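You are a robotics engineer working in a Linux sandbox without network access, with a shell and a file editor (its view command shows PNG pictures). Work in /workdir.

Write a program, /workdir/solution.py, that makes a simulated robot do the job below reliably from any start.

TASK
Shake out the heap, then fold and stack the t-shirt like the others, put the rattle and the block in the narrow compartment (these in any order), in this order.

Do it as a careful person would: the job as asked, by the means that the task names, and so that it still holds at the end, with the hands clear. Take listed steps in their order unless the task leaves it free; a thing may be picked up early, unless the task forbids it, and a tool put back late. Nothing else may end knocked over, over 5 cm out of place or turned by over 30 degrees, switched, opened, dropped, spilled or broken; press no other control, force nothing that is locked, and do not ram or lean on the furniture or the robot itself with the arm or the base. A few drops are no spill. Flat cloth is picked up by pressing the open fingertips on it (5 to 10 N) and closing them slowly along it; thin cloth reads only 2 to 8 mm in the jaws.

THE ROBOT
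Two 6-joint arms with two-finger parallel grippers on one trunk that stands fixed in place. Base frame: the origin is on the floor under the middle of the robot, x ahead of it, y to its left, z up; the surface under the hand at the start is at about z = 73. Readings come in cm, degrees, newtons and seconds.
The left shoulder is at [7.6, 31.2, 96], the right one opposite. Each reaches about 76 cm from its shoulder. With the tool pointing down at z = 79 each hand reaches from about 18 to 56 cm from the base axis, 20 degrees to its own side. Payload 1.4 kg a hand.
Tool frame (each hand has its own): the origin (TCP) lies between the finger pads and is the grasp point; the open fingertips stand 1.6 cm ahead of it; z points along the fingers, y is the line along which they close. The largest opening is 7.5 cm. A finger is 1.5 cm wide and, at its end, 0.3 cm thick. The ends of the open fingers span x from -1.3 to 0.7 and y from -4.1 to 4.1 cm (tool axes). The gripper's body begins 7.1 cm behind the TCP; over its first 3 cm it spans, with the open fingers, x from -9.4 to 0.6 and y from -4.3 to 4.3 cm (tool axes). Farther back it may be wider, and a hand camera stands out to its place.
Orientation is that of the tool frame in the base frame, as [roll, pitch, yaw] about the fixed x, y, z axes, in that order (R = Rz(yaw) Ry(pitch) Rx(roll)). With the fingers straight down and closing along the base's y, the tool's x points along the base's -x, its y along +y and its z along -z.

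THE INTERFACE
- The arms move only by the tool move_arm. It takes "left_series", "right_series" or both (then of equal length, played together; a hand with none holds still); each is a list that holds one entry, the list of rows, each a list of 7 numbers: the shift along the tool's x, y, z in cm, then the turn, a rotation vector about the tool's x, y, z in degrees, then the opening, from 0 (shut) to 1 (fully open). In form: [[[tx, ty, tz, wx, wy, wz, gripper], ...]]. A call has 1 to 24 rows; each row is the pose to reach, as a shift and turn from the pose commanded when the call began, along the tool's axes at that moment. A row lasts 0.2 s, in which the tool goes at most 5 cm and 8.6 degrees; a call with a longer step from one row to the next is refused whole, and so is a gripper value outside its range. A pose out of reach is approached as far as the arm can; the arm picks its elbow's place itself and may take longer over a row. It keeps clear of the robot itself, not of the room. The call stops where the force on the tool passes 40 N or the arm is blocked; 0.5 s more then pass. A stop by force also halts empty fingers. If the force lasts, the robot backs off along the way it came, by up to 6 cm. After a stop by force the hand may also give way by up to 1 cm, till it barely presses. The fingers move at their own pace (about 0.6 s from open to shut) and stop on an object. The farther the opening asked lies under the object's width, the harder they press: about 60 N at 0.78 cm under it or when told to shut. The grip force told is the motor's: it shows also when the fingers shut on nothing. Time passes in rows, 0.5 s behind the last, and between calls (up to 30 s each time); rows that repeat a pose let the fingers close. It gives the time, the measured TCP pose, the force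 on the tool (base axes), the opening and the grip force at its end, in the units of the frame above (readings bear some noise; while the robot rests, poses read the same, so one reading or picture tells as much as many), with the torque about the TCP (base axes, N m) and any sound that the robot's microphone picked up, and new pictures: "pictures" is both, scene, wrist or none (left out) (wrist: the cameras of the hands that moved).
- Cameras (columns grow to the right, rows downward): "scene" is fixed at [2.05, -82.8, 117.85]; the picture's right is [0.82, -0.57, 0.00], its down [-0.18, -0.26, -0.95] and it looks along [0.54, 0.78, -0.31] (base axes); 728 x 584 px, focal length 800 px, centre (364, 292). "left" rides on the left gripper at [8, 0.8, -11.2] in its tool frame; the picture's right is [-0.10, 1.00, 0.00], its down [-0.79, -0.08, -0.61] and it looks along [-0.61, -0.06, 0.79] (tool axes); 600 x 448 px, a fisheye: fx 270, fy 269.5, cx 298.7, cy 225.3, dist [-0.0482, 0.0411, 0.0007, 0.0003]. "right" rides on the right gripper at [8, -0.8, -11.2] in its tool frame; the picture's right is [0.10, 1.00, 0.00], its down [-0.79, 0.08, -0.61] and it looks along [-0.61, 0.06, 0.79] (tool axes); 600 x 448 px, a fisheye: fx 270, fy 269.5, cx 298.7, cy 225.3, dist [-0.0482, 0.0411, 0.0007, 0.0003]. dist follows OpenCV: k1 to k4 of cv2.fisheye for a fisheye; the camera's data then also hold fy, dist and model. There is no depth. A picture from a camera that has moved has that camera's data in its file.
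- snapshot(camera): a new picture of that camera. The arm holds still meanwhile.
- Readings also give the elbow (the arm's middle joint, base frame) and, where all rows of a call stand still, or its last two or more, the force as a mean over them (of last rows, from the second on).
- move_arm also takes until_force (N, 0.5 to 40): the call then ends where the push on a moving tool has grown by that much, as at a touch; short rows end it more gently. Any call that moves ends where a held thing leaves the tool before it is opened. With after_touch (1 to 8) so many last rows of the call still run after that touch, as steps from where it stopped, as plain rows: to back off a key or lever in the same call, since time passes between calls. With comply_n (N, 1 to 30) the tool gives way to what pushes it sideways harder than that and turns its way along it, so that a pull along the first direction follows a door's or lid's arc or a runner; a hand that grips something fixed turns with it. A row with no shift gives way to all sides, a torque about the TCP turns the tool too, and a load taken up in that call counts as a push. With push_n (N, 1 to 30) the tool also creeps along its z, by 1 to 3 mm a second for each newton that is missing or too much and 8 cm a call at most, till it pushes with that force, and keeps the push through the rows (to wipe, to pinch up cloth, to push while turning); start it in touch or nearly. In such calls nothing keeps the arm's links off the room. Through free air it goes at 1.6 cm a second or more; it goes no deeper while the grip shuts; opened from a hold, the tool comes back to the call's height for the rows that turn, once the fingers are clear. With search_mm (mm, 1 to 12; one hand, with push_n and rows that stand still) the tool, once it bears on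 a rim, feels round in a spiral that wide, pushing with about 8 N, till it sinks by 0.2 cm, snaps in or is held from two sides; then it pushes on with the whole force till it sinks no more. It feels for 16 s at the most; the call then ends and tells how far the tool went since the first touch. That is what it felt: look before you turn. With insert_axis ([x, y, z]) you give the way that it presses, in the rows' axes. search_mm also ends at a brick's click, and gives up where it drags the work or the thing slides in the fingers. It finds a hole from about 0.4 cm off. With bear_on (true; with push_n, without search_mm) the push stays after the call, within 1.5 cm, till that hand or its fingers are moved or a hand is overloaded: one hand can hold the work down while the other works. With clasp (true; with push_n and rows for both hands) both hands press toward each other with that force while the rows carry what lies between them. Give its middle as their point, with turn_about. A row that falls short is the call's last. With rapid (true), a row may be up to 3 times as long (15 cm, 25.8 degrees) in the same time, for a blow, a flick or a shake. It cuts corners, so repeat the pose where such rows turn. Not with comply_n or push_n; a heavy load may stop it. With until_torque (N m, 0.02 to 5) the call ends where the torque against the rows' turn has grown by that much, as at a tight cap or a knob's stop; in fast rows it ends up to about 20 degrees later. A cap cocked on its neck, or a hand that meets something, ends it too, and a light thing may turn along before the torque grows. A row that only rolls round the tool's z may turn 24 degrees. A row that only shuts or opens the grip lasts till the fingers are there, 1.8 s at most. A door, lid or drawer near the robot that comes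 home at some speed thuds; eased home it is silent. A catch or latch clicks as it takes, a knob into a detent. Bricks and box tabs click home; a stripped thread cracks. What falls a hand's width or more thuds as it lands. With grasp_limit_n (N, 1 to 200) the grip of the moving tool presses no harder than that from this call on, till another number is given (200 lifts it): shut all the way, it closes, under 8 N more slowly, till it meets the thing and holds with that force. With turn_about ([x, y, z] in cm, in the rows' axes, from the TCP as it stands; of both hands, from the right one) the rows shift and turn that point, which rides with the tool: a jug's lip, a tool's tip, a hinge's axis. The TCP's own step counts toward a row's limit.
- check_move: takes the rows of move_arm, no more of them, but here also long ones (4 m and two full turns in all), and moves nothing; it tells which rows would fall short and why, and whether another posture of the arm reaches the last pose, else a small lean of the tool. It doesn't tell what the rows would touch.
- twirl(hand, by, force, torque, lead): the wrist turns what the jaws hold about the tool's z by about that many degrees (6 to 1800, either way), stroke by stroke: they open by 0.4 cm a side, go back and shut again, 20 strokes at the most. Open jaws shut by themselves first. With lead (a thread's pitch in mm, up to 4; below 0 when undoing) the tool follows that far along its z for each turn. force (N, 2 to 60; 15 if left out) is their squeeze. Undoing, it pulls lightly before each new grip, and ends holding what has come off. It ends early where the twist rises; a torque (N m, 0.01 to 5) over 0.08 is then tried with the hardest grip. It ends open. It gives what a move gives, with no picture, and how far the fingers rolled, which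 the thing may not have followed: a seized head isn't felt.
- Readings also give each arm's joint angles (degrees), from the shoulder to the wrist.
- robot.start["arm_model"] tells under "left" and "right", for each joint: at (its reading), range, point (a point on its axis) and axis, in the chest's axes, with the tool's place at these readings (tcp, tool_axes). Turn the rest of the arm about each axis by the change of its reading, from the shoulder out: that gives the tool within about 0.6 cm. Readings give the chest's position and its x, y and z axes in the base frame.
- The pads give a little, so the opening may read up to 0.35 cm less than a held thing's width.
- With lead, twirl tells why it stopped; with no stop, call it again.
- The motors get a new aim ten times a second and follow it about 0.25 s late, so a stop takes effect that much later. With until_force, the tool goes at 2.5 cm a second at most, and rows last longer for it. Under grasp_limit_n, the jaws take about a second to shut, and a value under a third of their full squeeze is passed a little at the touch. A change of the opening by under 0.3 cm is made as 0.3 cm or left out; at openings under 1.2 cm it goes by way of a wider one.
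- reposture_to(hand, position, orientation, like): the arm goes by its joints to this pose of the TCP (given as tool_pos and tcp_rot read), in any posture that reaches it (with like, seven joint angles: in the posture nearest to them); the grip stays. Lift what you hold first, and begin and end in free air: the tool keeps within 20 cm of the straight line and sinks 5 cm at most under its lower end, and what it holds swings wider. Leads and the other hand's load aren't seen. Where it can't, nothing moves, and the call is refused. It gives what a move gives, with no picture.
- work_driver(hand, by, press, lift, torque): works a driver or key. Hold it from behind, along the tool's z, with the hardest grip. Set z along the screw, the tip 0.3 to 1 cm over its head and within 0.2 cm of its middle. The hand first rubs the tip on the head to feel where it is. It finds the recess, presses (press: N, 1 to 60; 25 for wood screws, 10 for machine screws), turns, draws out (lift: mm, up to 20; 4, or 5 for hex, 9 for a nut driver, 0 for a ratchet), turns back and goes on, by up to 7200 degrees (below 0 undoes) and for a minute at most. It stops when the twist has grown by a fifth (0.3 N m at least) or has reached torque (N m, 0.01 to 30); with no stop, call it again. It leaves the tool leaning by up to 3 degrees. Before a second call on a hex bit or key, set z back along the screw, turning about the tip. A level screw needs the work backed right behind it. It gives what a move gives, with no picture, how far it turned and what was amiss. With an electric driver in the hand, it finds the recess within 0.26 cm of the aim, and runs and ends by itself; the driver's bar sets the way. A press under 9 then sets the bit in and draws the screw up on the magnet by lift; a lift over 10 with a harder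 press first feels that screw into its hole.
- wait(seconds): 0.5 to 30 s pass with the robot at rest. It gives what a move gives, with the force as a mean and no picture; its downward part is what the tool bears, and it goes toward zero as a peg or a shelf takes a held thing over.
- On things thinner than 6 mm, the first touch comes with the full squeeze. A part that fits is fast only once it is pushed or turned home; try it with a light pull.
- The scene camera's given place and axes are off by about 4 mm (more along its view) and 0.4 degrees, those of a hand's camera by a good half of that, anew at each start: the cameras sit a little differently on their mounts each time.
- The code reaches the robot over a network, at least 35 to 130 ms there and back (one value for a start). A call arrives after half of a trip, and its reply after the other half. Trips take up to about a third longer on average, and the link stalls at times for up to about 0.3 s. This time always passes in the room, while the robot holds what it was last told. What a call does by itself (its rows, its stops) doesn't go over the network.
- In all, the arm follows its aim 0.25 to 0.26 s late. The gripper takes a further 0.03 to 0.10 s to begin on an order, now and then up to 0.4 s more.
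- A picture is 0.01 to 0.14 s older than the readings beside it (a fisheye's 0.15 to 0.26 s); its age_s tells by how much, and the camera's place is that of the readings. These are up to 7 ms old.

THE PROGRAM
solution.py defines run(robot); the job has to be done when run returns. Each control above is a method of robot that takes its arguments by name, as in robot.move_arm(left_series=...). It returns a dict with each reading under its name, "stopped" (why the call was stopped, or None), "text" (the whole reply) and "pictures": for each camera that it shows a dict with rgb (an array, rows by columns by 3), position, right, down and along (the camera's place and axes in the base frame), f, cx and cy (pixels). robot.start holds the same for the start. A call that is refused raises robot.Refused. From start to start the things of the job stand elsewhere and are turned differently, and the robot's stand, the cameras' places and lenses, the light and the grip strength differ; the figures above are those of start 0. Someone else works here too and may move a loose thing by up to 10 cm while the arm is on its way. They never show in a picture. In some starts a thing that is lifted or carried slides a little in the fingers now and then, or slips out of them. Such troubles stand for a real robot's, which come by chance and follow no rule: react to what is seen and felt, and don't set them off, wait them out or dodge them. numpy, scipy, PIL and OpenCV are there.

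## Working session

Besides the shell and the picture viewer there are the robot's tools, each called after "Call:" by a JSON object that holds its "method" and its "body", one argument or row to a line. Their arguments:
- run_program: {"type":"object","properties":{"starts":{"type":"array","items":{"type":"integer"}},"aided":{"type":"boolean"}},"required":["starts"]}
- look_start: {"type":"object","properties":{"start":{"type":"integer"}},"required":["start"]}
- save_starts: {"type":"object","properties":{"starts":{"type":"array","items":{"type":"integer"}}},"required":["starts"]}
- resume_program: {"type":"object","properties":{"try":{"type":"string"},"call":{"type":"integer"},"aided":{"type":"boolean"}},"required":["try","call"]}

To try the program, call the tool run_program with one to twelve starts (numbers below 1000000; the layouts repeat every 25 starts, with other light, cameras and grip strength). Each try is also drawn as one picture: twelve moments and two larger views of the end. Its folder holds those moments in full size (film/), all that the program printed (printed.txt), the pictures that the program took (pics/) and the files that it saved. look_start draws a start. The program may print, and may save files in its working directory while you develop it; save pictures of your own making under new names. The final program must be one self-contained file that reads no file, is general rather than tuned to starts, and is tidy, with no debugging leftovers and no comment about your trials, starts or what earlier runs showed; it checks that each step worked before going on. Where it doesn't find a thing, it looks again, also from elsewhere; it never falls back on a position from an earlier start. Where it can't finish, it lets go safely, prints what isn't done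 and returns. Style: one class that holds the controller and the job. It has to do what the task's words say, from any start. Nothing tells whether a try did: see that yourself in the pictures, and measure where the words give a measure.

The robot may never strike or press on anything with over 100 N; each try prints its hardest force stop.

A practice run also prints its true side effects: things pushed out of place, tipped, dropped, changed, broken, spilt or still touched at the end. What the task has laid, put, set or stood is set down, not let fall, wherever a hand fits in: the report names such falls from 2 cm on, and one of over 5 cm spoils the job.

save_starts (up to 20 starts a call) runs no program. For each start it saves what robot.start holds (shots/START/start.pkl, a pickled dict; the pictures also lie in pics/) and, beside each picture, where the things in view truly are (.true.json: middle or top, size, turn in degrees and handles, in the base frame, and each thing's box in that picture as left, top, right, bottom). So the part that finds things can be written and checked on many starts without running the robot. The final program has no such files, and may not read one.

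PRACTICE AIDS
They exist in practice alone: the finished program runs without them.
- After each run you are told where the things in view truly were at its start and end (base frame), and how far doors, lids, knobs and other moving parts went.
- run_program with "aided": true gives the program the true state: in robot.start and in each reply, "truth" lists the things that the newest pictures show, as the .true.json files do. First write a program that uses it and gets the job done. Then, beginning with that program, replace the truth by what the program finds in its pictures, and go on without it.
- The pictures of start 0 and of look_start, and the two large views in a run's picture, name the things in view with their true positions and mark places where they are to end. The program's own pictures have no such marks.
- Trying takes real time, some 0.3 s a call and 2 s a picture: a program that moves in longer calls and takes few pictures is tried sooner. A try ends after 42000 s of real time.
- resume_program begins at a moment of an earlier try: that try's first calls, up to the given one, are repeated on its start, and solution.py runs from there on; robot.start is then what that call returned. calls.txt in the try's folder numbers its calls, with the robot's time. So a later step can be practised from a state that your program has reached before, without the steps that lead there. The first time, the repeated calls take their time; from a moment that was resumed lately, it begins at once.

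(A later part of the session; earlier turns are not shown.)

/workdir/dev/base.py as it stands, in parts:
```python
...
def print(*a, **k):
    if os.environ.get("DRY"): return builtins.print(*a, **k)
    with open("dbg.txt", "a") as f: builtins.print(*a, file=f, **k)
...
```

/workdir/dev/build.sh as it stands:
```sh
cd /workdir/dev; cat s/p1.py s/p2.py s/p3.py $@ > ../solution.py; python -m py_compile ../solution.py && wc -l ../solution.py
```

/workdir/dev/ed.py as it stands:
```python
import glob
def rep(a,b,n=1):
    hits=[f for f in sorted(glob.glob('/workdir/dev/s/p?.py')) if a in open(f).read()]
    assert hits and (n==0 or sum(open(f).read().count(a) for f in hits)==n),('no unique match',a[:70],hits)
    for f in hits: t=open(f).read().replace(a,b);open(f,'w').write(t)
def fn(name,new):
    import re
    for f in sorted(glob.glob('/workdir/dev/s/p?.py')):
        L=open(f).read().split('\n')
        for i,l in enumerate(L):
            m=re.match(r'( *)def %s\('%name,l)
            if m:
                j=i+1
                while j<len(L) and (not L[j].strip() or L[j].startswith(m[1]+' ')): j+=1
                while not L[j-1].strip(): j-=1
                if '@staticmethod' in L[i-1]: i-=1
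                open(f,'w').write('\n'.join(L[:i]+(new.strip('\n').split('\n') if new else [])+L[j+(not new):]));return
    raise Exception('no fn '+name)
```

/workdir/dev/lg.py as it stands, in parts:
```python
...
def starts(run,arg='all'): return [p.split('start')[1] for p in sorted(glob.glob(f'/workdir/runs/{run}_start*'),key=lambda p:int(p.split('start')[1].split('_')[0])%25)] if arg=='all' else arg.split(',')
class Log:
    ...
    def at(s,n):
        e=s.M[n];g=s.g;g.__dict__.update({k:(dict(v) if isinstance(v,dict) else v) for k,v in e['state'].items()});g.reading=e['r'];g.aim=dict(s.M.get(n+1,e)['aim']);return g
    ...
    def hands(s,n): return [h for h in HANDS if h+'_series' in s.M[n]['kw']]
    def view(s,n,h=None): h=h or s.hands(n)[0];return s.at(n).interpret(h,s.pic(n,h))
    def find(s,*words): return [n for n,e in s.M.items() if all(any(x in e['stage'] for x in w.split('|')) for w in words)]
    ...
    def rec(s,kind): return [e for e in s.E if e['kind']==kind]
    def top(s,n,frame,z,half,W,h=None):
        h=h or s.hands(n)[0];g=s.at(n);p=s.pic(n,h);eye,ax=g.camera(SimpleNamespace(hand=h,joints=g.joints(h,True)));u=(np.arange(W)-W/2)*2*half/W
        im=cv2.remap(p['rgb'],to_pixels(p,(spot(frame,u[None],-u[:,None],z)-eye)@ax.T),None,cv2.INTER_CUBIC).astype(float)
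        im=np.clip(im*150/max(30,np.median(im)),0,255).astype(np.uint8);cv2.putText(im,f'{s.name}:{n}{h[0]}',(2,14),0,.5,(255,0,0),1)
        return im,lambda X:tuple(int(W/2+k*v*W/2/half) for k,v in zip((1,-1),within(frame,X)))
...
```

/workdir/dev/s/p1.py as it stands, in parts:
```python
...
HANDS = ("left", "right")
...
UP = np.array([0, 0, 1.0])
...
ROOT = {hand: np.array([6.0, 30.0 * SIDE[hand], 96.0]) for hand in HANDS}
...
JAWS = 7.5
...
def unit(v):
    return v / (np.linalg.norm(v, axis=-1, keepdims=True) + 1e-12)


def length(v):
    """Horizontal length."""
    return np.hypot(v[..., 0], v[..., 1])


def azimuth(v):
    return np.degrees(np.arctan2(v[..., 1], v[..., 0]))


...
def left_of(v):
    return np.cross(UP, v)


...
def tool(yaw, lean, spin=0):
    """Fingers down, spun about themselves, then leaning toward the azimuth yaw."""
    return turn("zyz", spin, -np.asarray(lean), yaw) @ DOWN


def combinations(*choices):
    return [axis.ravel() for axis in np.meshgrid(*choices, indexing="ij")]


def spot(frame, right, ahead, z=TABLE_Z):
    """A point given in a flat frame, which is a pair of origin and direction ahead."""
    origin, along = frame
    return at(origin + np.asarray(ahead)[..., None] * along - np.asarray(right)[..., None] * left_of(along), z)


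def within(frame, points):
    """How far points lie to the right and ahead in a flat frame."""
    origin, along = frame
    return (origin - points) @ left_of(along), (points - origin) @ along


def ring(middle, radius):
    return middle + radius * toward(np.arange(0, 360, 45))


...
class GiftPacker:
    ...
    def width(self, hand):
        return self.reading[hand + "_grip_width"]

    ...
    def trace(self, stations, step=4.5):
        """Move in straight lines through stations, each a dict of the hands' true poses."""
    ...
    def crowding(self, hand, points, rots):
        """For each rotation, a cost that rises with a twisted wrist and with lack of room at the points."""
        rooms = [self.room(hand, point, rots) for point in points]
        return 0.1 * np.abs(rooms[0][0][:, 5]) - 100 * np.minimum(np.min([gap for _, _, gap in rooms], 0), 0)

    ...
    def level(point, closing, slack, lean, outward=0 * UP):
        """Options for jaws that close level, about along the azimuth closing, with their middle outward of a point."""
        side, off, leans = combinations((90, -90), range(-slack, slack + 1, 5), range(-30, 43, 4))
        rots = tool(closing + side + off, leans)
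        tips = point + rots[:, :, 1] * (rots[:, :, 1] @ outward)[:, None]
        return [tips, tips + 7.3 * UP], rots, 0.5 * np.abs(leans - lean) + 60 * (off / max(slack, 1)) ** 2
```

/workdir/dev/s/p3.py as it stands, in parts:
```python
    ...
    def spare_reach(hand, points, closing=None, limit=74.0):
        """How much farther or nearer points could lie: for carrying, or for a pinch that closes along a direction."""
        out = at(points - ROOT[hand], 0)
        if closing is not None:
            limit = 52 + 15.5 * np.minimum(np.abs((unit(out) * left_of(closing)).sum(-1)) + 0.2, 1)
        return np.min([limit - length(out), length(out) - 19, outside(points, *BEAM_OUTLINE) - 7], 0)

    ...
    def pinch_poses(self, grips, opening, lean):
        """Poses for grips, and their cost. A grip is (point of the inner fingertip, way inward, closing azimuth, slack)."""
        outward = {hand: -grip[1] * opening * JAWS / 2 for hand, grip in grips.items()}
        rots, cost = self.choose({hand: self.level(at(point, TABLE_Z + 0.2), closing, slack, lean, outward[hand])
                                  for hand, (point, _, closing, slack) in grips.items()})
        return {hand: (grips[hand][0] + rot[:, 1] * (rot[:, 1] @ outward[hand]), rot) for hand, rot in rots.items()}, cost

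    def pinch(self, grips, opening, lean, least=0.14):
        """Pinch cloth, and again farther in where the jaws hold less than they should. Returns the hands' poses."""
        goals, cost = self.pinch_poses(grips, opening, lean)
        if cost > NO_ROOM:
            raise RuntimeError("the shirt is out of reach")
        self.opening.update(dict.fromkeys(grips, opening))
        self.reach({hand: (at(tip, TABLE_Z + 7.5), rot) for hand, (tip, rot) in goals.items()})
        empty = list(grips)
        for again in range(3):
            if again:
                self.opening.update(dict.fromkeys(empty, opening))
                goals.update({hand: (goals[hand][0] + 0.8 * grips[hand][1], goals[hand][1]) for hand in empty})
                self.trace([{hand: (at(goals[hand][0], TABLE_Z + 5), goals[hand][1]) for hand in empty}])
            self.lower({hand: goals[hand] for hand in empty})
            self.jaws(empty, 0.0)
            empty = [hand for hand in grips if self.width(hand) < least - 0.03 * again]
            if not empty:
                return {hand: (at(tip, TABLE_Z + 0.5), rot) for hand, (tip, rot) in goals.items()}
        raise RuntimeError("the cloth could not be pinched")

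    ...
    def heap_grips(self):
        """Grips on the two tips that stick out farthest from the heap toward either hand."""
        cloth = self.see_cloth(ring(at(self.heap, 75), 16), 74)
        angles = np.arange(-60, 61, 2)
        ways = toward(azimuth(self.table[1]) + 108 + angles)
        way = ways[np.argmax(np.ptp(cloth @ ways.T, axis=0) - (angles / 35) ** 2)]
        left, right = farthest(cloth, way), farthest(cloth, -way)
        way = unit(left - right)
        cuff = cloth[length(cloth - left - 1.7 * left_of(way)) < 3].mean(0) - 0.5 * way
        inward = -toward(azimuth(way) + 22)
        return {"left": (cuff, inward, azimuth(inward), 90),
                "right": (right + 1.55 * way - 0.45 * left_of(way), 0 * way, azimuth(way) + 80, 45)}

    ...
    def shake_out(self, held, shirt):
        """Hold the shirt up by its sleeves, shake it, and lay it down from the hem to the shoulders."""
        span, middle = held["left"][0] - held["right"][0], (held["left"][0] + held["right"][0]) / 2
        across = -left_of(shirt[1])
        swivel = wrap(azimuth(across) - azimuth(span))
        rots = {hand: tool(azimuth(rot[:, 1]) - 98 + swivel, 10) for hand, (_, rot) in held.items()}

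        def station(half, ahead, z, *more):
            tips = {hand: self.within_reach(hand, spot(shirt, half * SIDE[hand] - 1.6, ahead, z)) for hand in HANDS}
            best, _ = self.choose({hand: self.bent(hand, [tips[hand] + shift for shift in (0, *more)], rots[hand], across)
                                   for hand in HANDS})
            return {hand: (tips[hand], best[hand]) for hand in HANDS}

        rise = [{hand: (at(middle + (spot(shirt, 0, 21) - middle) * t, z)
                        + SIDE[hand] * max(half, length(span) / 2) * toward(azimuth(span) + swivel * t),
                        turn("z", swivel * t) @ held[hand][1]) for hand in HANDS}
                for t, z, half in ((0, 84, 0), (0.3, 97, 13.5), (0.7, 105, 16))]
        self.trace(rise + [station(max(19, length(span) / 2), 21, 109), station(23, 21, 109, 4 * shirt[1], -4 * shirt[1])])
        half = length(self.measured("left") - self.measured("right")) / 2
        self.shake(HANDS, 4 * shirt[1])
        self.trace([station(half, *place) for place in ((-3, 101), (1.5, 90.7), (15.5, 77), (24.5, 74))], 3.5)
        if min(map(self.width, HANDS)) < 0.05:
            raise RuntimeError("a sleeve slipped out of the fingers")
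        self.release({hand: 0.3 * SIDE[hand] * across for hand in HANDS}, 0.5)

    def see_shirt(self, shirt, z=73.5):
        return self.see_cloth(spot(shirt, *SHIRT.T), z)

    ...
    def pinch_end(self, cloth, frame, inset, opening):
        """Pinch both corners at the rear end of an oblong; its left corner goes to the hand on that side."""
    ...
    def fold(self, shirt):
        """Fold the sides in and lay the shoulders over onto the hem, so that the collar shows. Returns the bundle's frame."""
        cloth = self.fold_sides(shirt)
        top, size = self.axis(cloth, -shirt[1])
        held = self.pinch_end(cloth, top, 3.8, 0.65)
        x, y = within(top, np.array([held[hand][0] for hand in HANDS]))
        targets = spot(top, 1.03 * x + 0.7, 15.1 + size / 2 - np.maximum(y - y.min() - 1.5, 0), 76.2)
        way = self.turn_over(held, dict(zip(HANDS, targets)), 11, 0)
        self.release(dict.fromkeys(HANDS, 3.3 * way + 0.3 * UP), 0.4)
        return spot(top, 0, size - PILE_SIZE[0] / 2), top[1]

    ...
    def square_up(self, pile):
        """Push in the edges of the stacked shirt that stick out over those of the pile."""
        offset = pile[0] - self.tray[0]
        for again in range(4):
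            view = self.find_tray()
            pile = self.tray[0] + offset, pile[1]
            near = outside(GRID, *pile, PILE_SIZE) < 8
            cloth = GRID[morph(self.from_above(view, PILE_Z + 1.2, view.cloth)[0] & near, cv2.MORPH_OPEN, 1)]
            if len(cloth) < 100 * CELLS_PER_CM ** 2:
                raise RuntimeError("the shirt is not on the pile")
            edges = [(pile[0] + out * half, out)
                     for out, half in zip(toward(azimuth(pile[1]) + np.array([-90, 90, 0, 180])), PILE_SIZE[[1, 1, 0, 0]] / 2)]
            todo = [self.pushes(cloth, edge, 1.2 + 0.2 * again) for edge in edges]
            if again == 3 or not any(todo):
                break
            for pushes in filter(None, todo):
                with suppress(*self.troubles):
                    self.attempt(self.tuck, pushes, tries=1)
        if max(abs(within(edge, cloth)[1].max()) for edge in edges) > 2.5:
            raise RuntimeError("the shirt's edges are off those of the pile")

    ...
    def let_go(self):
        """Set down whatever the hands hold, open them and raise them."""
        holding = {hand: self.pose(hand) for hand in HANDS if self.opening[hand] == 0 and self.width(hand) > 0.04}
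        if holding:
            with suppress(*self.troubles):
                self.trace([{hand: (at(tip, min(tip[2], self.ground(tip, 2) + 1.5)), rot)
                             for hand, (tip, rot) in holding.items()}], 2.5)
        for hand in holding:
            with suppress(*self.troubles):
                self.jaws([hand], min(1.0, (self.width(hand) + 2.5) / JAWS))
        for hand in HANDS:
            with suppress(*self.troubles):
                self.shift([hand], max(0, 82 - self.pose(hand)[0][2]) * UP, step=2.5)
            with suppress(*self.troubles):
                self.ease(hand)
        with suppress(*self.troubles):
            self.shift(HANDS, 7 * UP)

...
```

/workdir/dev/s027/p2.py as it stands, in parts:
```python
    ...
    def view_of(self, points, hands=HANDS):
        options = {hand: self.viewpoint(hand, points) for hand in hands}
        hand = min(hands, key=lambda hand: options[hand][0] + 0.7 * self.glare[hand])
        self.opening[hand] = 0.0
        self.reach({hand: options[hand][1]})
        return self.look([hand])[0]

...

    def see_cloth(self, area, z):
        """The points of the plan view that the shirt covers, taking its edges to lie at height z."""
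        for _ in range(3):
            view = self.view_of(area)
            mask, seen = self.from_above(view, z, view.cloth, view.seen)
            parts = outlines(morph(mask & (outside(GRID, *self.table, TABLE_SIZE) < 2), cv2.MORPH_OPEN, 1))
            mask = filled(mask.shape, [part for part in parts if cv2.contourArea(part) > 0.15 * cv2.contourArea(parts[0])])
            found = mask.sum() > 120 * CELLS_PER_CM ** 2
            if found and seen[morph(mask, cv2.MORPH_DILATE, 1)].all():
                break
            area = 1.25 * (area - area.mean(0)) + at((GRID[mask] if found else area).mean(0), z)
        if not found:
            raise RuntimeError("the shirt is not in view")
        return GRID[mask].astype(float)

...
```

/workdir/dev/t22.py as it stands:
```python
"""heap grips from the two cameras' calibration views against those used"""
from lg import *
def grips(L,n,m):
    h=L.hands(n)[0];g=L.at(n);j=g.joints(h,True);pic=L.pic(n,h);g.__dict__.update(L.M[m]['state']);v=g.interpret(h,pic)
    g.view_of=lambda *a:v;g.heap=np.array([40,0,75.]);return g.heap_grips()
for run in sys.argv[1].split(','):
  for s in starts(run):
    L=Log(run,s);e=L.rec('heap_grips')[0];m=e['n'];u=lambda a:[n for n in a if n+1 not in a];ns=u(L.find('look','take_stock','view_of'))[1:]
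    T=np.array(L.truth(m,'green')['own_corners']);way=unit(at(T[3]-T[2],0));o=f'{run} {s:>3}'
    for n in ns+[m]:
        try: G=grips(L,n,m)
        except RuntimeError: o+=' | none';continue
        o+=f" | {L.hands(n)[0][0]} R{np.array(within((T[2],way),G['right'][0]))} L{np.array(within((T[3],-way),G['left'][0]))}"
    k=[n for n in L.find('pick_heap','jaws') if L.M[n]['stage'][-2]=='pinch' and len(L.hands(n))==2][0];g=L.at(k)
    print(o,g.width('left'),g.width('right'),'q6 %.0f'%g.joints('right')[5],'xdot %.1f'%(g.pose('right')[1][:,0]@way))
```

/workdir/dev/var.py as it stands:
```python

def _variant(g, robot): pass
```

```bash
cd /workdir/dev; cat > t23.py <<'E'
"""cost of the half-fold pinch in a run"""
from lg import *
for run in sys.argv[1].split(','):
  for s in starts(run,sys.argv[2] if len(sys.argv)>2 else 'all'):
    L=Log(run,s);ax=[e for e in L.rec('axis') if 'fold' in e['stage']]
    if not ax: continue
    e=ax[0];n=e['n'];g=L.at(n);v=L.view(n);g.view_of=lambda *a:v
    sh=L.rec('align')[-1]['out'];cloth=g.see_shirt(sh,73.8);top,size=e['out']
    got={}
    def pinch(grips,o,l,least=0):
        got['g']=grips;got['c']=g.pinch_poses(grips,o,l)[1];got['s']=[g.pinch_poses({h:grips[h]},o,l)[1] for h in HANDS]
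    g.pinch=pinch;g.pinch_end(cloth,top,3.8,0.65)
    P=L.rec('plan_shirt')[0]['out']
    print(run,s,int(s)%25,'cost %.0f'%got['c'],np.round(got['s']),[got['g'][h][0][:2] for h in HANDS],'az %.0f'%azimuth(top[1]),'size %.1f'%size,'off plan',np.array(within(P,top[0])))
E
python t23.py 027; cat ../runs/027_start85/printed.txt | head
```

```text
027 101 1 cost 13 [10.  2.] [array([36.5, 18.8]), array([32.8,  7.7])] az -15 size 39.8 off plan [ 1.5 41. ]
027 177 2 cost 55 [28. 16.] [array([26.3,  9.3]), array([26.6, -1.2])] az 4 size 36.6 off plan [-0.8 38.8]
027 57 7 cost 28 [ 9. 19.] [array([28.6, 19.4]), array([27. ,  8.4])] az -4 size 39.0 off plan [ 3.3 39.9]
027 85 10 cost 9944 [9903.    3.] [array([ 35.4, -30. ]), array([ 44.7, -38.3])] az 47 size 38.3 off plan [-1.5 40.7]
027 61 11 cost 11 [9. 3.] [array([29.6, 19.9]), array([28.8,  8.8])] az -3 size 36.7 off plan [-0.4 38.6]
027 88 13 cost 34 [4. 4.] [array([ 33.4, -23.8]), array([ 41.7, -31.2])] az 48 size 40.1 off plan [ 0.6 40.2]
027 89 14 cost 70 [19. 35.] [array([26.8, 18.4]), array([25.8,  7.4])] az -3 size 40.9 off plan [ 2.7 38.9]
027 68 18 cost 11 [6. 5.] [array([30.8, 11.4]), array([30.3,  1. ])] az 4 size 39.4 off plan [-0.9 41.1]
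027 119 19 cost 38 [8. 3.] [array([ 36.4, -27. ]), array([ 45.4, -33.5])] az 56 size 41.6 off plan [-4.1 39.2]
027 322 22 cost 12 [7. 5.] [array([33.3, 11.7]), array([32.1, -0.3])] az 2 size 37.0 off plan [-0.2 40.3]
027 98 23 cost 12 [9. 3.] [array([33.1, 20.1]), array([31.,  9.])] az -8 size 39.1 off plan [ 0.2 40. ]
fold: the shirt is out of reach
fold: the shirt is out of reach
fold: the shirt is out of reach
Not done: folding and stacking the shirt neatly (the shirt is out of reach).
```

```bash
cd /workdir/dev; cat > t24.py <<'E'
"""spare reach of the half-fold pinch"""
from lg import *
for run in sys.argv[1].split(','):
  for s in starts(run):
    if int(s.split('_')[0])%25 not in (4,6,8,9,10,13,15,19,20): continue
    L=Log(run,s);ax=[e for e in L.rec('axis') if 'fold' in e['stage']]
    if not ax: continue
    e=ax[0];n=e['n'];g=L.at(n);v=L.view(n);g.view_of=lambda *a:v
    sh=L.rec('align')[-1]['out'];cloth=g.see_shirt(sh,73.8);top,size=e['out']
    got={}
    g.pinch=lambda grips,*a:got.update(g=grips);g.pinch_end(cloth,top,3.8,0.65);G=got['g']['left'];out=unit(at(G[0]-ROOT['left'],0));o=[]
    for top_lean in (42,46,50):
        for d in np.arange(8,-4,-.25):
            side,off,leans=combinations((90,-90),range(-30,31,5),range(-30,top_lean+1,4));rots=tool(G[2]+side+off,leans)
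            tips=at(G[0]+d*out,73.2)+rots[:,:,1]*(rots[:,:,1]@(-G[1]*.65*JAWS/2))[:,None]
            c=g.crowding('left',[tips,tips+7.3*UP],rots)
            if c.min()<100: o.append((float(d),int(leans[c.argmin()]),int(off[c.argmin()])));break
    P=L.rec('plan_shirt')[0]['out']
    print(run,s,int(s.split('_')[0])%25,'dist %.1f'%length(G[0]-ROOT['left']),o,'plan margin %.1f'%g.spare_reach('left',spot(P,6,36),P[1]),'grip in plan',np.array(within(P,G[0])))
E
python t24.py 023,024,025,026,027
```

```text
023 33 8 dist 61.9 [(4.5, 42, -20), (6.0, 46, -15), (7.5, 50, -15)] plan margin 6.5 grip in plan [ 4.  29.6]
023 35 10 dist 65.9 [(0.75, 42, -30), (2.5, 46, -30), (4.0, 50, -30)] plan margin 3.0 grip in plan [ 4.1 35. ]
023 44 19 dist 62.1 [(5.25, 42, -30), (6.75, 46, -30), (8.0, 50, -25)] plan margin 6.7 grip in plan [ 3.7 33. ]
023 70 20 dist 55.7 [(8.0, 42, 5), (8.0, 46, 5), (8.0, 50, 5)] plan margin 8.4 grip in plan [ 9.1 32.9]
024 54 4 dist 63.6 [(3.0, 42, -25), (4.5, 46, -25), (6.0, 50, -25)] plan margin 2.4 grip in plan [ 7.  34.5]
024 81 6 dist 57.9 [(8.0, 42, -15), (8.0, 46, -15), (8.0, 50, -15)] plan margin 6.3 grip in plan [ 8.9 33.3]
024 58 8 dist 61.0 [(5.5, 42, -15), (7.0, 46, -10), (8.0, 50, -5)] plan margin 7.9 grip in plan [ 4.2 31.6]
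024 60 10 dist 63.7 [(3.25, 42, -25), (4.75, 46, -20), (6.25, 50, -20)] plan margin 3.0 grip in plan [ 6.7 35.3]
024 69 19 dist 53.9 [(8.0, 30, -15), (8.0, 30, -15), (8.0, 30, -15)] plan margin 6.2 grip in plan [13.  33.7]
025 106 6 dist 59.0 [(8.0, 42, -15), (8.0, 46, -15), (8.0, 50, -15)] plan margin 6.3 grip in plan [ 7.8 33.5]
025 134 9 dist 50.6 [(8.0, 22, -10), (8.0, 22, -10), (8.0, 22, -10)] plan margin 8.1 grip in plan [ 6.1 33.9]
025 109 9 dist 43.7 [(8.0, 34, -5), (8.0, 34, -5), (8.0, 34, -5)] plan margin 7.7 grip in plan [12.5 33.6]
025 63 13 dist 62.6 [(4.5, 42, -25), (6.0, 46, -25), (7.5, 50, -25)] plan margin 5.9 grip in plan [ 4.3 34. ]
025 65 15 dist 57.9 [(8.0, 42, -20), (8.0, 42, -20), (8.0, 42, -20)] plan margin 5.4 grip in plan [ 8.5 30.8]
025 94 19 dist 63.0 [(4.0, 42, -25), (5.5, 46, -25), (7.0, 50, -25)] plan margin 6.3 grip in plan [ 3.9 35.5]
025 95 20 dist 58.1 [(8.0, 42, -10), (8.0, 42, -10), (8.0, 42, -10)] plan margin 8.8 grip in plan [ 6.4 33.5]
026 54 4 dist 64.7 [(2.0, 42, -25), (3.5, 46, -20), (5.0, 50, -20)] plan margin 2.4 grip in plan [ 5.4 33. ]
026 81 6 dist 63.1 [(4.75, 42, -30), (6.25, 46, -30), (7.75, 50, -30)] plan margin 6.0 grip in plan [ 4.  34.4]
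026 58 8 dist 63.2 [(3.0, 42, -20), (4.75, 46, -25), (6.25, 50, -25)] plan margin 6.5 grip in plan [ 3.1 32.8]
026 65 15 dist 58.0 [(8.0, 42, -15), (8.0, 46, -15), (8.0, 50, -15)] plan margin 6.7 grip in plan [ 7.6 31.5]
026 95 20 dist 56.5 [(8.0, 42, -10), (8.0, 46, -10), (8.0, 50, -10)] plan margin 8.8 grip in plan [ 8.2 35.1]
027 85 10 dist 66.8 [(-0.25, 42, -25), (1.5, 46, -30), (3.0, 50, -25)] plan margin 1.7 grip in plan [ 5.1 36.3]
027 88 13 dist 60.4 [(6.75, 42, -25), (8.0, 46, -25), (8.0, 50, -20)] plan margin 6.6 grip in plan [ 6.6 36.1]
027 119 19 dist 64.6 [(2.5, 42, -30), (4.0, 46, -30), (5.5, 50, -30)] plan margin 6.2 grip in plan [ 2.3 35.4]
```

```bash
cd /workdir/dev; python t22.py 025,026,027
```

```text
025  50 | r R[0.6 0.2] L[1.7 1.1] | l R[0.4 0.3] L[1.7 1. ] | r R[0.  0.3] L[2.1 1.2] 0.2 0.24 q6 69 xdot -1.0
025 152 | r R[0.1 0.3] L[1.8 1. ] | l R[0.6 0.3] L[2.  1.1] | r R[0.  0.3] L[1.8 1. ] 0.18 0.39 q6 76 xdot -1.0
025  55 | r R[-0.2  0.3] L[2. 1.] | l R[ 0.1 -0.1] L[2.1 1. ] | r R[-0.3  0.6] L[2.1 0.8] 0.2 0.25 q6 -87 xdot 0.9
025 106 | r R[0.3 0.6] L[1.9 1. ] | l R[0.6 0.3] L[1.8 0.9] | r R[0.3 0.7] L[1.7 0.9] 0.16 0.4 q6 81 xdot -1.0
025 134 | r R[0.5 0.5] L[1.7 1.3] | l R[ 0.5 -0.1] L[1.6 1.5] | r R[0.7 1.4] L[ 1.3 -0.1] 0.0 0.36 q6 23 xdot -1.0
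025 109 | r R[0.5 0.5] L[1.6 0.2] | l R[0.8 0.5] L[1.6 0.8] | r R[-0.2  0.3] L[2.4 0.8] 0.12 0.24 q6 23 xdot -1.0
025  63 | r R[-0.4  0.1] L[2.  1.2] | l R[ 0.5 -0.8] L[2. 1.] | r R[-0.2  0.3] L[2.  0.9] 0.18 0.36 q6 -82 xdot 1.0
025  65 | r R[0.1 0.8] L[1.7 0.8] | l R[ 0.4 -0.5] L[2.  1.1] | r R[0.1 0.5] L[1.7 0.8] 0.2 0.33 q6 -73 xdot 1.0
025  42 | r R[0.  0.9] L[2.  0.9] | l R[0.7 0.7] L[1.5 0.9] | r R[-0.   0.8] L[2.1 1. ] 0.2 0.36 q6 66 xdot -1.0
025  94 | r R[0.1 0.6] L[2.1 0.9] | l R[ 0.7 -0.6] L[2.2 1.3] | r R[0.  0.4] L[1.9 0.9] 0.2 0.42 q6 -85 xdot 1.0
025  95 | r R[0.4 0.4] L[1.7 1.3] | l R[ 0.7 -0.3] L[2.1 1.1] | r R[0.2 0.4] L[1.7 1.3] 0.21 0.44 q6 82 xdot -1.0
025  46 | r R[0.2 0. ] L[1.7 1. ] | l R[-0.1  0.3] L[2.2 1. ] | r R[0.2 0.3] L[1.7 0.9] 0.17 0.34 q6 84 xdot -1.0
026  50 | r R[0.5 0.2] L[1.8 1.1] | l R[0.4 0.4] L[1.8 0.8] | r R[0.5 0.5] L[1.6 1.1] 0.16 0.24 q6 68 xdot -1.0
026  53 | r R[0.4 0.8] L[1.4 1.2] | l R[0.2 0.3] L[1.9 0.8] | r R[0.  0.3] L[1.8 1. ] 0.18 0.24 q6 74 xdot -1.0
026  54 | r R[0.  0.3] L[1.9 1.1] | l R[ 0.8 -0.1] L[1.9 0.6] | r R[0.1 0.3] L[1.7 1. ] 0.17 0.36 q6 -85 xdot 1.0
026  55 | r R[-0.2  0.3] L[2. 1.] | l R[-0.  -0.1] L[2.2 1. ] | r R[-0.3  0.7] L[2.2 0.8] 0.15 0.38 q6 -87 xdot 0.9
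026  81 | r R[-0.3  0.6] L[2.4 1. ] | l R[ 1.5 -0.5] L[2.1 1.3] | r R[-0.   0.3] L[2.2 1.3] 0.19 0.31 q6 74 xdot -1.0
026  58 | r R[0.  0.2] L[1.7 0.8] | l R[ 0.3 -1.1] L[2.  1.1] | r R[-0.2  0.7] L[1.6 0.7] 0.23 0.42 q6 -66 xdot 1.0
026  37 | r R[0.2 0.3] L[1.9 0.9] | l R[-0.  -0.7] L[2.2 1.5] | r R[0.1 0.6] L[1.9 0.7] 0.14 0.32 q6 83 xdot -1.0
026  65 | r R[0.1 0.5] L[1.6 0.8] | l R[ 0.6 -0.8] L[1.9 1.1] | r R[0.2 0.5] L[1.7 0.8] 0.2 0.44 q6 -73 xdot 1.0
026  41 | r R[0.1 0.8] L[1.9 0.8] | none | r R[0.1 0.8] L[1.8 0.8] 0.18 0.27 q6 -60 xdot 1.0
026  42 | r R[0.1 0.8] L[2.2 1. ] | l R[1.  0.1] L[1.4 1.2] | r R[0.4 0.8] L[2.1 1. ] 0.2 0.36 q6 67 xdot -1.0
026  95 | r R[0.4 0.5] L[1.7 1.3] | l R[ 0.8 -0.2] L[2.3 1.1] | r R[0.4 0.4] L[1.7 1.3] 0.23 0.32 q6 82 xdot -1.0
026  46 | r R[0.2 0.2] L[1.6 0.9] | l R[-0.1  0.1] L[2.1 0.9] | l R[0.2 0.3] L[2.  0.8] 0.17 0.34 q6 84 xdot -1.0
027 101 | r R[-0.1  1. ] L[2.2 0.4] | l R[0.1 0.3] L[1.9 1. ] | r R[-0.2  0.8] L[2.2 0.4] 0.16 0.36 q6 -56 xdot 0.7
027 177 | r R[-0.2  0.4] L[2.3 1.1] | l R[ 0.4 -0.2] L[1.9 1.2] | r R[-0.2  0.4] L[2.2 1.2] 0.21 0.19 q6 75 xdot -1.0
027  57 | r R[-0.   0.3] L[1.9 0.7] | l R[0.1 0.4] L[2.  0.6] | r R[0.1 0.3] L[1.9 0.7] 0.19 0.32 q6 77 xdot -1.0
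027  85 | r R[0.1 0.2] L[1.8 1.3] | l R[0.8 0.3] L[2.3 0.7] | r R[0.  0.2] L[2.  1.3] 0.19 0.48 q6 -89 xdot 1.0
027  61 | r R[0.4 0.7] L[1.6 0.9] | l R[0.1 0.3] L[1.8 1.1] | l R[0.2 0.3] L[1.6 1. ] 0.2 0.16 q6 71 xdot -0.8
027  88 | r R[-0.4  0.6] L[2.1 1. ] | l R[ 0.6 -0.1] L[1.9 0.8] | r R[-0.3  0.6] L[2.2 0.8] 0.1 0.35 q6 -83 xdot 1.0
027  89 | r R[-0.3  0.2] L[2.5 1.3] | l R[0.1 0.5] L[1.7 0.7] | r R[-0.3  0.2] L[2.4 1.4] 0.2 0.25 q6 93 xdot -1.0
027  68 | r R[0.2 0.5] L[2.1 1. ] | l R[-0.4 -0. ] L[2.3 1.5] | l R[-0.6  0.3] L[2.2 1.3] 0.23 0.3 q6 53 xdot -1.0
027 119 | r R[-0.   0.4] L[2.1 0.9] | l R[ 1.  -0.8] L[2.1 1.1] | r R[-0.   0.6] L[2.2 0.8] 0.2 0.54 q6 -84 xdot 1.0
027 322 | r R[0.  0.3] L[2.1 1.3] | l R[0.6 0.2] L[1.8 1. ] | r R[0.1 0.5] L[2.1 1. ] 0.18 0.13 q6 78 xdot -1.0
027  98 | r R[0.3 0.8] L[1.9 0.5] | l R[-0.2  0.2] L[1.9 0.9] | l R[-0.1  0.3] L[2. 1.] 0.23 0.15 q6 44 xdot -0.4
027  99 | r R[0.4 0.2] L[1.8 1.4] | l R[ 0.  -0.3] L[2.1 1.2] | l R[-0.  -0.2] L[2.1 1.2] 0.18 0.0 q6 53 xdot -1.0
```

```bash
cd /workdir/dev; cat t20.py; python t20.py 025,026,027; cat > t25.py <<'E'
from lg import *
from collections import Counter
C=Counter()
for run in sys.argv[1].split(','):
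  for s in starts(run):
    L=Log(run,s)
    for n in L.find('look','view_of'):
        for h in L.hands(n): C[L.M[n]['r'][h+'_grip_width']]+=1
print(C)
E
python t25.py 026,027
```

```text
"""t20.py RUNS: hem height while hanging against a tucked hem"""
from lg import *
R=[]
for run in sys.argv[1].split(','):
  for s in starts(run):
    L=Log(run,s);A=L.rec('align');ns=L.find('shake_out','shake');ns=[n for n in ns if 'shake_off' not in L.M[n]['stage']]
    if not A or len(ns)!=1: continue
    n=ns[0];sh=L.rec('plan_shirt')[0]['out'];T=L.truth(n,'green');H=np.array(T['own_corners'][:2]);g=L.at(n);span=length(g.measured('left')-g.measured('right'))
    T2=L.truth(A[0]['n'],'green');y=within(A[0]['out'],np.array(T2['own_corners'][:2]))[1]
    far=[within(sh,g.within_reach(h,spot(sh,span/2*SIDE[h]-1.6,-3,101)))[1] for h in HANDS]
    R.append((H[:,2].mean(),f"{run}:{s:>3} hem z {H[:,2]} y {within(sh,H)[1]} span {span:.1f} far {np.array(far)} tuck {y} hem at {within(sh,A[0]['out'][0])[1]:+.1f}"))
R.sort();print('\n'.join(r for _,r in R))
027: 61 hem z [82.3 81.4] y [21.2 19.3] span 45.1 far [-3. -3.] tuck [1.4 3.1] hem at +2.4
026: 37 hem z [81.9 82.5] y [20.5 20. ] span 44.8 far [-3. -3.] tuck [ 2.1 -0.5] hem at +0.8
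026: 53 hem z [81.3 83.2] y [19.7 20.8] span 44.4 far [-3. -3.] tuck [ 2.  -0.8] hem at +0.0
025: 65 hem z [82.2 82.6] y [20.1 17.8] span 45.1 far [-3.  -1.9] tuck [1.2 2.8] hem at +0.3
027:177 hem z [82.5 82.4] y [22.4 17.7] span 45.4 far [-3. -3.] tuck [1.8 3.1] hem at +3.0
026: 65 hem z [82.5 82.8] y [18.8 17.6] span 44.0 far [-3.  -2.4] tuck [4.5 0.3] hem at -1.4
025:152 hem z [82.8 83. ] y [19.6 18.5] span 44.8 far [-3. -3.] tuck [ 0.8 -0.6] hem at +0.8
027:322 hem z [82.6 83.5] y [19.7 18.9] span 44.8 far [-3. -3.] tuck [ 2.4 -2.1] hem at +2.1
025: 46 hem z [82.8 83.4] y [20.7 19.5] span 44.7 far [-3. -3.] tuck [ 0.2 -0.6] hem at +1.0
026: 50 hem z [82.9 83.3] y [19.4 20.1] span 45.3 far [-3. -3.] tuck [-0.4  1.3] hem at +0.8
026: 58 hem z [84.3 82.6] y [19.7 18.4] span 41.7 far [-3.  -2.5] tuck [-0.4  0.8] hem at +0.5
027: 98 hem z [83.1 83.8] y [20.3 18.7] span 44.4 far [-3. -3.] tuck [ 0.5 -0.7] hem at +1.6
026: 42 hem z [83.7 83.2] y [18.7 24.9] span 44.3 far [-3. -3.] tuck [-0.5 -0.4] hem at +1.7
026: 41 hem z [82.9 84.1] y [17.8 20.2] span 44.7 far [-3. -3.] tuck [ 1.6 -0.4] hem at +0.1
027: 68 hem z [83.1 83.9] y [22.2 19.6] span 44.8 far [-3. -3.] tuck [ 0.  -0.5] hem at +2.6
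027: 57 hem z [83.5 83.7] y [20.  18.5] span 44.9 far [-3. -3.] tuck [-0.1 -0.8] hem at +1.0
025: 42 hem z [83.7 83.7] y [19.7 17.9] span 44.3 far [-3. -3.] tuck [-0.8 -1.2] hem at +2.1
026: 81 hem z [84.6 83.1] y [22.1 17.8] span 44.6 far [-3.  -2.7] tuck [0.1 0.3] hem at +0.7
025:106 hem z [85.1 82.7] y [23.4 22. ] span 43.1 far [-3. -3.] tuck [ 0.1 -0.1] hem at +0.6
026: 46 hem z [83.2 84.7] y [20.7 19.7] span 45.0 far [-3. -3.] tuck [ 0.3 -0.3] hem at +1.2
025: 63 hem z [84.8 83.2] y [23.3 19.9] span 44.2 far [-3.  -1.3] tuck [0.2 0.3] hem at +0.5
027: 89 hem z [84.6 83.4] y [20.6 17.6] span 45.2 far [-3. -3.] tuck [-0.  -0.4] hem at -0.6
027:119 hem z [85.1 83.3] y [20.8 19.4] span 43.6 far [-3.  -2.2] tuck [0.3 0.5] hem at +0.3
025: 50 hem z [83.7 84.7] y [18.6 22.2] span 44.9 far [-3. -3.] tuck [-0.6 -0.5] hem at +2.0
025: 95 hem z [85.  83.5] y [23.2 19.2] span 43.3 far [-3.  -2.3] tuck [-0.2  0. ] hem at +1.2
025:109 hem z [84.3 84.3] y [23.1 17.1] span 43.4 far [-3. -3.] tuck [0.6 0.7] hem at +0.3
026: 55 hem z [83.2 85.4] y [18.9 20.3] span 44.4 far [-3. -3.] tuck [-0.4 -0.7] hem at +1.3
027: 88 hem z [85.1 83.6] y [23.5 20.7] span 43.8 far [-3.  -1.6] tuck [-0.2  0.1] hem at +1.5
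027:101 hem z [83.5 85.3] y [18.7 21.5] span 43.2 far [-3. -3.] tuck [-0.6 -0.6] hem at +2.9
026: 54 hem z [85.  84.6] y [19.2 17.6] span 44.7 far [-3.  -1.2] tuck [-0.5  1.5] hem at +0.6
025: 94 hem z [86. 84.] y [22.3 20.7] span 41.3 far [-3.  -2.4] tuck [-0.1  0.3] hem at +1.5
026: 95 hem z [85.3 85.6] y [21.8 16.2] span 43.1 far [-3.  -2.3] tuck [-0.8 -1.1] hem at +2.1
027: 85 hem z [86.2 85.2] y [21.  18.6] span 43.9 far [-3.  -1.8] tuck [-0.3 -0. ] hem at +1.6
027: 99 hem z [ 81.7 107.2] y [17.2 21.6] span 33.2 far [-3. -3.] tuck [-0.4 25.7] hem at +1.5
Counter({0.0: 557})
```

```bash
cd /workdir/dev; python - <<'E'
from ed import *
rep('''range(-slack, slack + 1, 5), range(-30, 43, 4))''','''range(-slack, slack + 1, 5), range(-30, 51, 4))''')
rep('''        return [tips, tips + 7.3 * UP], rots, 0.5 * np.abs(leans - lean) + 60 * (off / max(slack, 1)) ** 2
''','''        cost = 0.5 * np.abs(leans - lean) + 10 * np.maximum(leans - 42, 0) + 60 * (off / max(slack, 1)) ** 2
        return [tips, tips + 7.3 * UP], rots, cost
''')
rep('''    def see_cloth(self, area, z):''','''    def see_cloth(self, area, z, hands=HANDS):''')
rep('''            view = self.view_of(area)
''','''            view = self.view_of(area, hands)
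''')
rep('''self.see_cloth(ring(at(self.heap, 75), 16), 74)''','''self.see_cloth(ring(at(self.heap, 75), 16), 74, ["right"])''')
rep('''(right + 1.55 * way - 0.45 * left_of(way), 0 * way,''','''(right + 1.85 * way - 0.45 * left_of(way), 0.1 * way,''')
rep('''goals[hand][0] + 0.8 * grips[hand][1]''','''goals[hand][0] + 0.8 * unit(grips[hand][1])''')
rep('''        """Poses for grips, and their cost. A grip is (point of the inner fingertip, way inward, closing azimuth, slack)."""
''','''        """Poses for grips, and their cost. A grip is (point, way inward, closing azimuth, slack).

        With a way of unit length the inner fingertip comes down on the point; with a short one the jaws' middle does.
        """
''')
rep('''self.opening[hand] == 0 and self.width(hand) > 0.04''','''self.opening[hand] == 0 and self.width(hand) > 0.01''')
rep('''        self.trace([station(half, *place) for place in ((-3, 101), (1.5, 90.7), (15.5, 77), (24.5, 74))], 3.5)''',
'''        self.trace([station(half, *place) for place in ((-3, 103.5), (-2.3, 99), (1.5, 90.7), (15.5, 77), (24.5, 74))], 3.5)''')
rep('15.1 + size / 2','15.4 + size / 2')
rep('''        if max(abs(within(edge, cloth)[1].max()) for edge in edges) > 2.5:''','''        if not all(-3 < within(edge, cloth)[1].max() < 2.5 for edge in edges):''')
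E
python hf.py 026,027; cat dall.sh; cat dry.py | head -80
```

```text
026  50 len 41.7 n[-2.7  2.7] x1 w0.24/0.32 rel[-1.6  0.9] | over f[-0.1 -3.4] rel[-1.6 -0.5] | rls[-0.1  1.9] end[-1.8 -2. ] dhem[-0.4 -1. ] crease 22.1 size 22.0
026  53 len 39.5 n[0.7 2.5] x1 w0.21/0.3 rel[-0.5 -1.9] | over f[ 0.  -3.2] rel[ 0.5 -1.6] | rls[-0.5  6.1] end[0.1 1.2] dhem[-0.2 -1.1] crease 18.6 size 21.7
026  54 len 37.7 n[0.2 1.3] x1 w0.27/0.32 rel[ 0.8 -2.2] | over f[ 0.3 -3.2] rel[ 0.1 -1.9] | rls[-0.4  7.1] end[-0.  2.] dhem[-0.  -0.2] crease 17.0 size 19.9
026  55 len 38.8 n[-1.1  2.6] x1 w0.28/0.3 rel[-1.1 -0.7] | over f[-0.3 -3.6] rel[-1.1 -0.4] | rls[0.  3.6] end[-1.4 -0.4] dhem[-0.2 -0.8] crease 19.2 size 18.7
026  81 len 41.0 n[-0.2  1.7] x1 w0.19/0.41 rel[ 0.7 -2.4] | over f[-0.6 -3.2] rel[ 1.  -1.2] | rls[-0.6  7.8] end[-0.2  3.4] dhem[-1.2 -0.5] crease 18.8 size 21.9
026  58 len 40.1 n[-1.2  2.7] x1 w0.27/0.34 rel[-0.9 -1.2] | over f[-0.5 -3.5] rel[-0.6 -1.2] | rls[-1.3  6. ] end[-2.4  1.3] dhem[-0.1 -0.3] crease 18.2 size 21.6
026  37 len 38.2 n[0.1 2.2] x1 w0.22/0.32 rel[ 0.6 -1.6] | over f[-0.3 -3.3] rel[ 1.3 -1.7] | rls[-1.2  6.3] end[-0.2  1.3] dhem[ 0.3 -1.5] crease 18.0 size 20.5
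026  65 len 37.9 n[-1.3  2. ] x1 w0.26/0.44 rel[-1.3 -1.1] | over f[-0.  -3.3] rel[-1.4 -0.5] | rls[-0.5  5.7] end[-1.9  1.9] dhem[-0.3 -0.3] crease 16.7 size 20.0
026  41 len 39.0 n[-0.4  2.1] x2 w0.18/0.33 rel[ 0.3 -2.2] | over f[-0.5 -3.5] rel[0.6 0.3] | rls[-0.5  4.3] end[-0.4  1.1] dhem[ 0.3 -0.3] crease 17.7 size 19.8
026  42 len 37.2 n[0.2 1.9] x2 w0.25/0.33 rel[-0.7 -2.1] | over f[ 0.  -3.4] rel[-0.9 -1.6] | rls[-0.6  6.1] end[-1.4  1.1] dhem[-0.1 -0.9] crease 17.2 size 18.4
026  95 len 38.6 n[-0.1  2.4] x1 w0.21/0.3 rel[ 0.2 -1.2] | over f[-0.5 -3.3] rel[0.9 0.3] | rls[-0.1  3. ] end[ 0.4 -0. ] dhem[ 0.7 -0.5] crease 18.0 size 18.8
026  46 len 39.0 n[-1.2  1.7] x1 w0.39/0.31 rel[-1.7 -2.6] | over f[ 0.1 -3.4] rel[-1.7 -2. ] | rls[-0.3  7.7] end[-1.9  2.3] dhem[ 0.5 -1.2] crease 18.1 size 21.3
027 101 len 39.8 n[-0.4  1.5] x2 w0.4/0.48 rel[-0.4 -1.1] | over f[ 0.2 -4.9] rel[-0.1 -1.1] | rls[-0.9  6.7] end[-0.7  0.6] dhem[-0.2 -1.2] crease 18.9 size 20.9
027 177 len 36.6 n[-0.9  2. ] x1 w0.27/0.32 rel[-0.8 -1.7] | over f[ 0.1 -3.5] rel[-0.5 -1.3] | rls[0.5 5. ] end[0.1 0.3] dhem[-0.1 -1.1] crease 17.3 size 18.8
027  57 len 39.0 n[0.7 2.1] x1 w0.19/0.26 rel[ 0.4 -1.5] | over f[ 0.9 -4.5] rel[ 0.9 -0.4] | rls[-0.3  3.5] end[ 1.5 -1.5] dhem[ 0.3 -0.7] crease 20.5 size 20.0
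027  61 len 36.7 n[-0.1  1.8] x1 w0.23/0.27 rel[-0.1 -1.4] | over f[ 0.5 -3.4] rel[-0.1 -1. ] | rls[0.4 4. ] end[ 0.9 -0.4] dhem[ 0.2 -1.5] crease 17.5 size 18.1
027  88 len 40.1 n[-0.5  1.4] x1 w0.24/0.35 rel[ 0.2 -1.4] | over f[ 0.4 -5.1] rel[ 0.4 -0.1] | rls[-1.5  5.5] end[-0.8  0.3] dhem[-0.  -1.8] crease 19.8 size 20.9
027  89 len 40.9 n[-0.8  2.3] x1 w0.2/0.25 rel[-1.2 -1.8] | over f[ 0.6 -5.8] rel[-0.8 -1. ] | rls[-0.4  6. ] end[-0.6 -0.8] dhem[-0.6 -1.2] crease 20.9 size 21.1
027  68 len 39.4 n[0.2 2.3] x1 w0.2/0.3 rel[ 0.4 -1.8] | over f[ 0.4 -4.8] rel[ 0.6 -0.7] | rls[0.1 4. ] end[ 1.1 -1.5] dhem[-0.  -1.3] crease 19.6 size 18.7
027 119 len 41.6 n[-1.   1.9] x2 w0.2/0.46 rel[ 0.1 -2.9] | over f[ 0.6 -5.7] rel[ 0.8 -2.1] | rls[-2.   8.3] end[-0.6  0.5] dhem[-1.5 -1.9] crease 19.5 size 20.8
027 322 len 37.0 n[-1.3  2.2] x1 w0.25/0.29 rel[-0.8 -2. ] | over f[ 0.1 -3.7] rel[-0.4 -1.4] | rls[-0.   5.8] end[-0.4  0.7] dhem[-0.  -1.2] crease 18.1 size 18.5
027  98 len 39.1 n[0.3 1.8] x1 w0.19/0.27 rel[-0.4 -1.6] | over f[ 0.7 -4.6] rel[-0.5 -0.4] | rls[-0.3  4.3] end[-0.1 -0.6] dhem[-0.4  0.2] crease 18.5 size 19.8
export OMP_NUM_THREADS=1 OPENBLAS_NUM_THREADS=1; cd /workdir/dev
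sed "s#/tmp/v.png#/tmp/v1.png#" dry2.py > /tmp/dry2a.py
python /tmp/dry2a.py "[4,6,8,9,10,13,15,19,20,16]" > /tmp/a.txt & python dry2.py "[0,1,2,3,5,7,11,12,14,17,18,21,22,23,24]" > /tmp/b.txt; wait; cat /tmp/a.txt /tmp/b.txt
python -c "
import cv2,numpy as np;cv2.imwrite('/tmp/v.png',np.vstack([cv2.imread('/tmp/v1.png'),cv2.imread('/tmp/v.png')]))"
"""Kinematic stand-in for the robot: checks rows and reach only."""
import sys, pickle, json, runpy, copy, os
import numpy as np
os.environ['DRY']=os.environ.get('DRY',sys.argv[1])
from base import *
class Fake:
    class Refused(Exception): pass
    def __init__(s, st):
        s.start = st; s.cur = dict(st); s.cur.pop("arm_model", 0); s.t = 0
        s.p = {h: (np.array(st[h + "_tool_pos"]), Rot.from_euler("xyz", st[h + "_tcp_rot"], degrees=True).as_matrix()) for h in HANDS}
    def move_arm(s, **kw):
        k = 3 if kw.get("rapid") else 1
        for h in HANDS:
            if h + "_series" in kw:
                rows = np.array(kw[h + "_series"][0]); p0, R0 = s.p[h]; assert len(rows) <= 24
                for r in rows:
                    p, R = p0 + R0 @ r[:3], R0 @ Rot.from_rotvec(r[3:6], degrees=True).as_matrix()
                    assert np.linalg.norm(p - s.p[h][0]) <= 5 * k and np.degrees(Rot.from_matrix(R @ s.p[h][1].T).magnitude()) <= 8.6 * k, "step"
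                    s.p[h] = (p, R)
                s.cur[h + "_tool_pos"] = list(p); s.cur[h + "_tcp_rot"] = list(Rot.from_matrix(R).as_euler("xyz", degrees=True))
                s.cur[h + "_grip_width"] = max(.4, 7.5 * r[6])
        s.t += .2 * len(rows) + .6; s.cur["clock"] = round(s.t, 1)
        return dict(s.cur)
    def snapshot(s, **k): return dict(s.cur)
    wait = snapshot
if len(sys.argv) > 2:
    import glob
    L = pickle.load(open(glob.glob(f"/workdir/runs/{sys.argv[1]}*")[0] + "/log.pkl", "rb")); st = dict(L[int(sys.argv[2])]["r"])
else:
    st = pickle.load(open(f"/workdir/shots/{int(sys.argv[1])%25}/start.pkl", "rb"))
    st["truth"] = sum((json.load(open(f"/workdir/shots/{int(sys.argv[1])%25}/pics/000_{c}.true.json"))["things"] for c in ("scene", "left", "right")), [])
    if not any("folded" in t["name"] for t in st["truth"]): st["truth"].append(dict(name="folded", centre=[43, -48, 76], yaw=-90))
os.chdir("/tmp")
runpy.run_path("/workdir/solution.py")["run"](Fake(st))
```

```bash
cd /workdir/dev; export OMP_NUM_THREADS=1; timeout 500 python dry2.py "[10,24]" | tail -8; cp -r s s028; bash build.sh wrap.py var.py; df -h /workdir | tail -1
```

```text
10 a 225 T 74+5 toys 2  EXC TypeError('Dry.see_cloth() takes 3 positional arguments but 4 were given') ['stack_shirt:1561', 'attempt:40', 'spread:1130', 'pick_heap:1025', 'heap_grips:1011']
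24 a 180 T 44+3 toys 0  EXC TypeError('Dry.see_cloth() takes 3 positional arguments but 4 were given') ['stack_shirt:1561', 'attempt:40', 'spread:1130', 'pick_heap:1025', 'heap_grips:1011']
1634 ../solution.py
/dev/vda        252G  9.5G   72G  12% /
```

```bash
cd /workdir/dev; grep -n "def see_cloth" dry2.py; sed -i 's/def see_cloth(\(s[a-z]*\), *area, *z)/def see_cloth(\1,area,z,hands=HANDS)/' dry2.py; grep -n -A4 "def see_cloth" dry2.py; diff -r s s028 && echo same; diff -r s s027 | grep -c '^<'
```

```text
66:    def see_cloth(s,v,z):
66:    def see_cloth(s,v,z):
67-        s.view_of(v)
68-        st=stage();s.n[st[0]]=n=s.n.get(st[0],0)+1
69-        if 'pick_heap' in st: return poly((s.heap0[0]+(n-1)*9*unit(ROOT['left']-s.heap0[0]),s.heap0[1]),HEAP)
70-        if 'fold_sides' in st and n>1: return poly(s.plan,np.clip(sym([(13.5,0),(8.5,20),(8.5,36.5),(4.8,38.5)]),[-8.3 if n>3 else -13,-9],[8.3 if n>2 else 20,50]))
same
16
```

```bash
cd /workdir/dev; sed -i '66s/.*/    def see_cloth(s,v,z,hands=HANDS):/; 67s/.*/        s.view_of(v,hands)/' dry2.py; sed -n 66,67p dry2.py; export OMP_NUM_THREADS=1; timeout 500 python dry2.py "[10,24]" | tail -8
```

```text
    def see_cloth(s,v,z,hands=HANDS):
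        s.view_of(v,hands)
10 a 225 T 423+23 toys 4 fold=4/5,g5.8 stack=10/10,g3.9 lay=6:47/0:6 
24 a 180 T 417+24 toys 4 fold=10/15,g9.3 stack=0/0,g7.8 lay=0:34/0:34 
```

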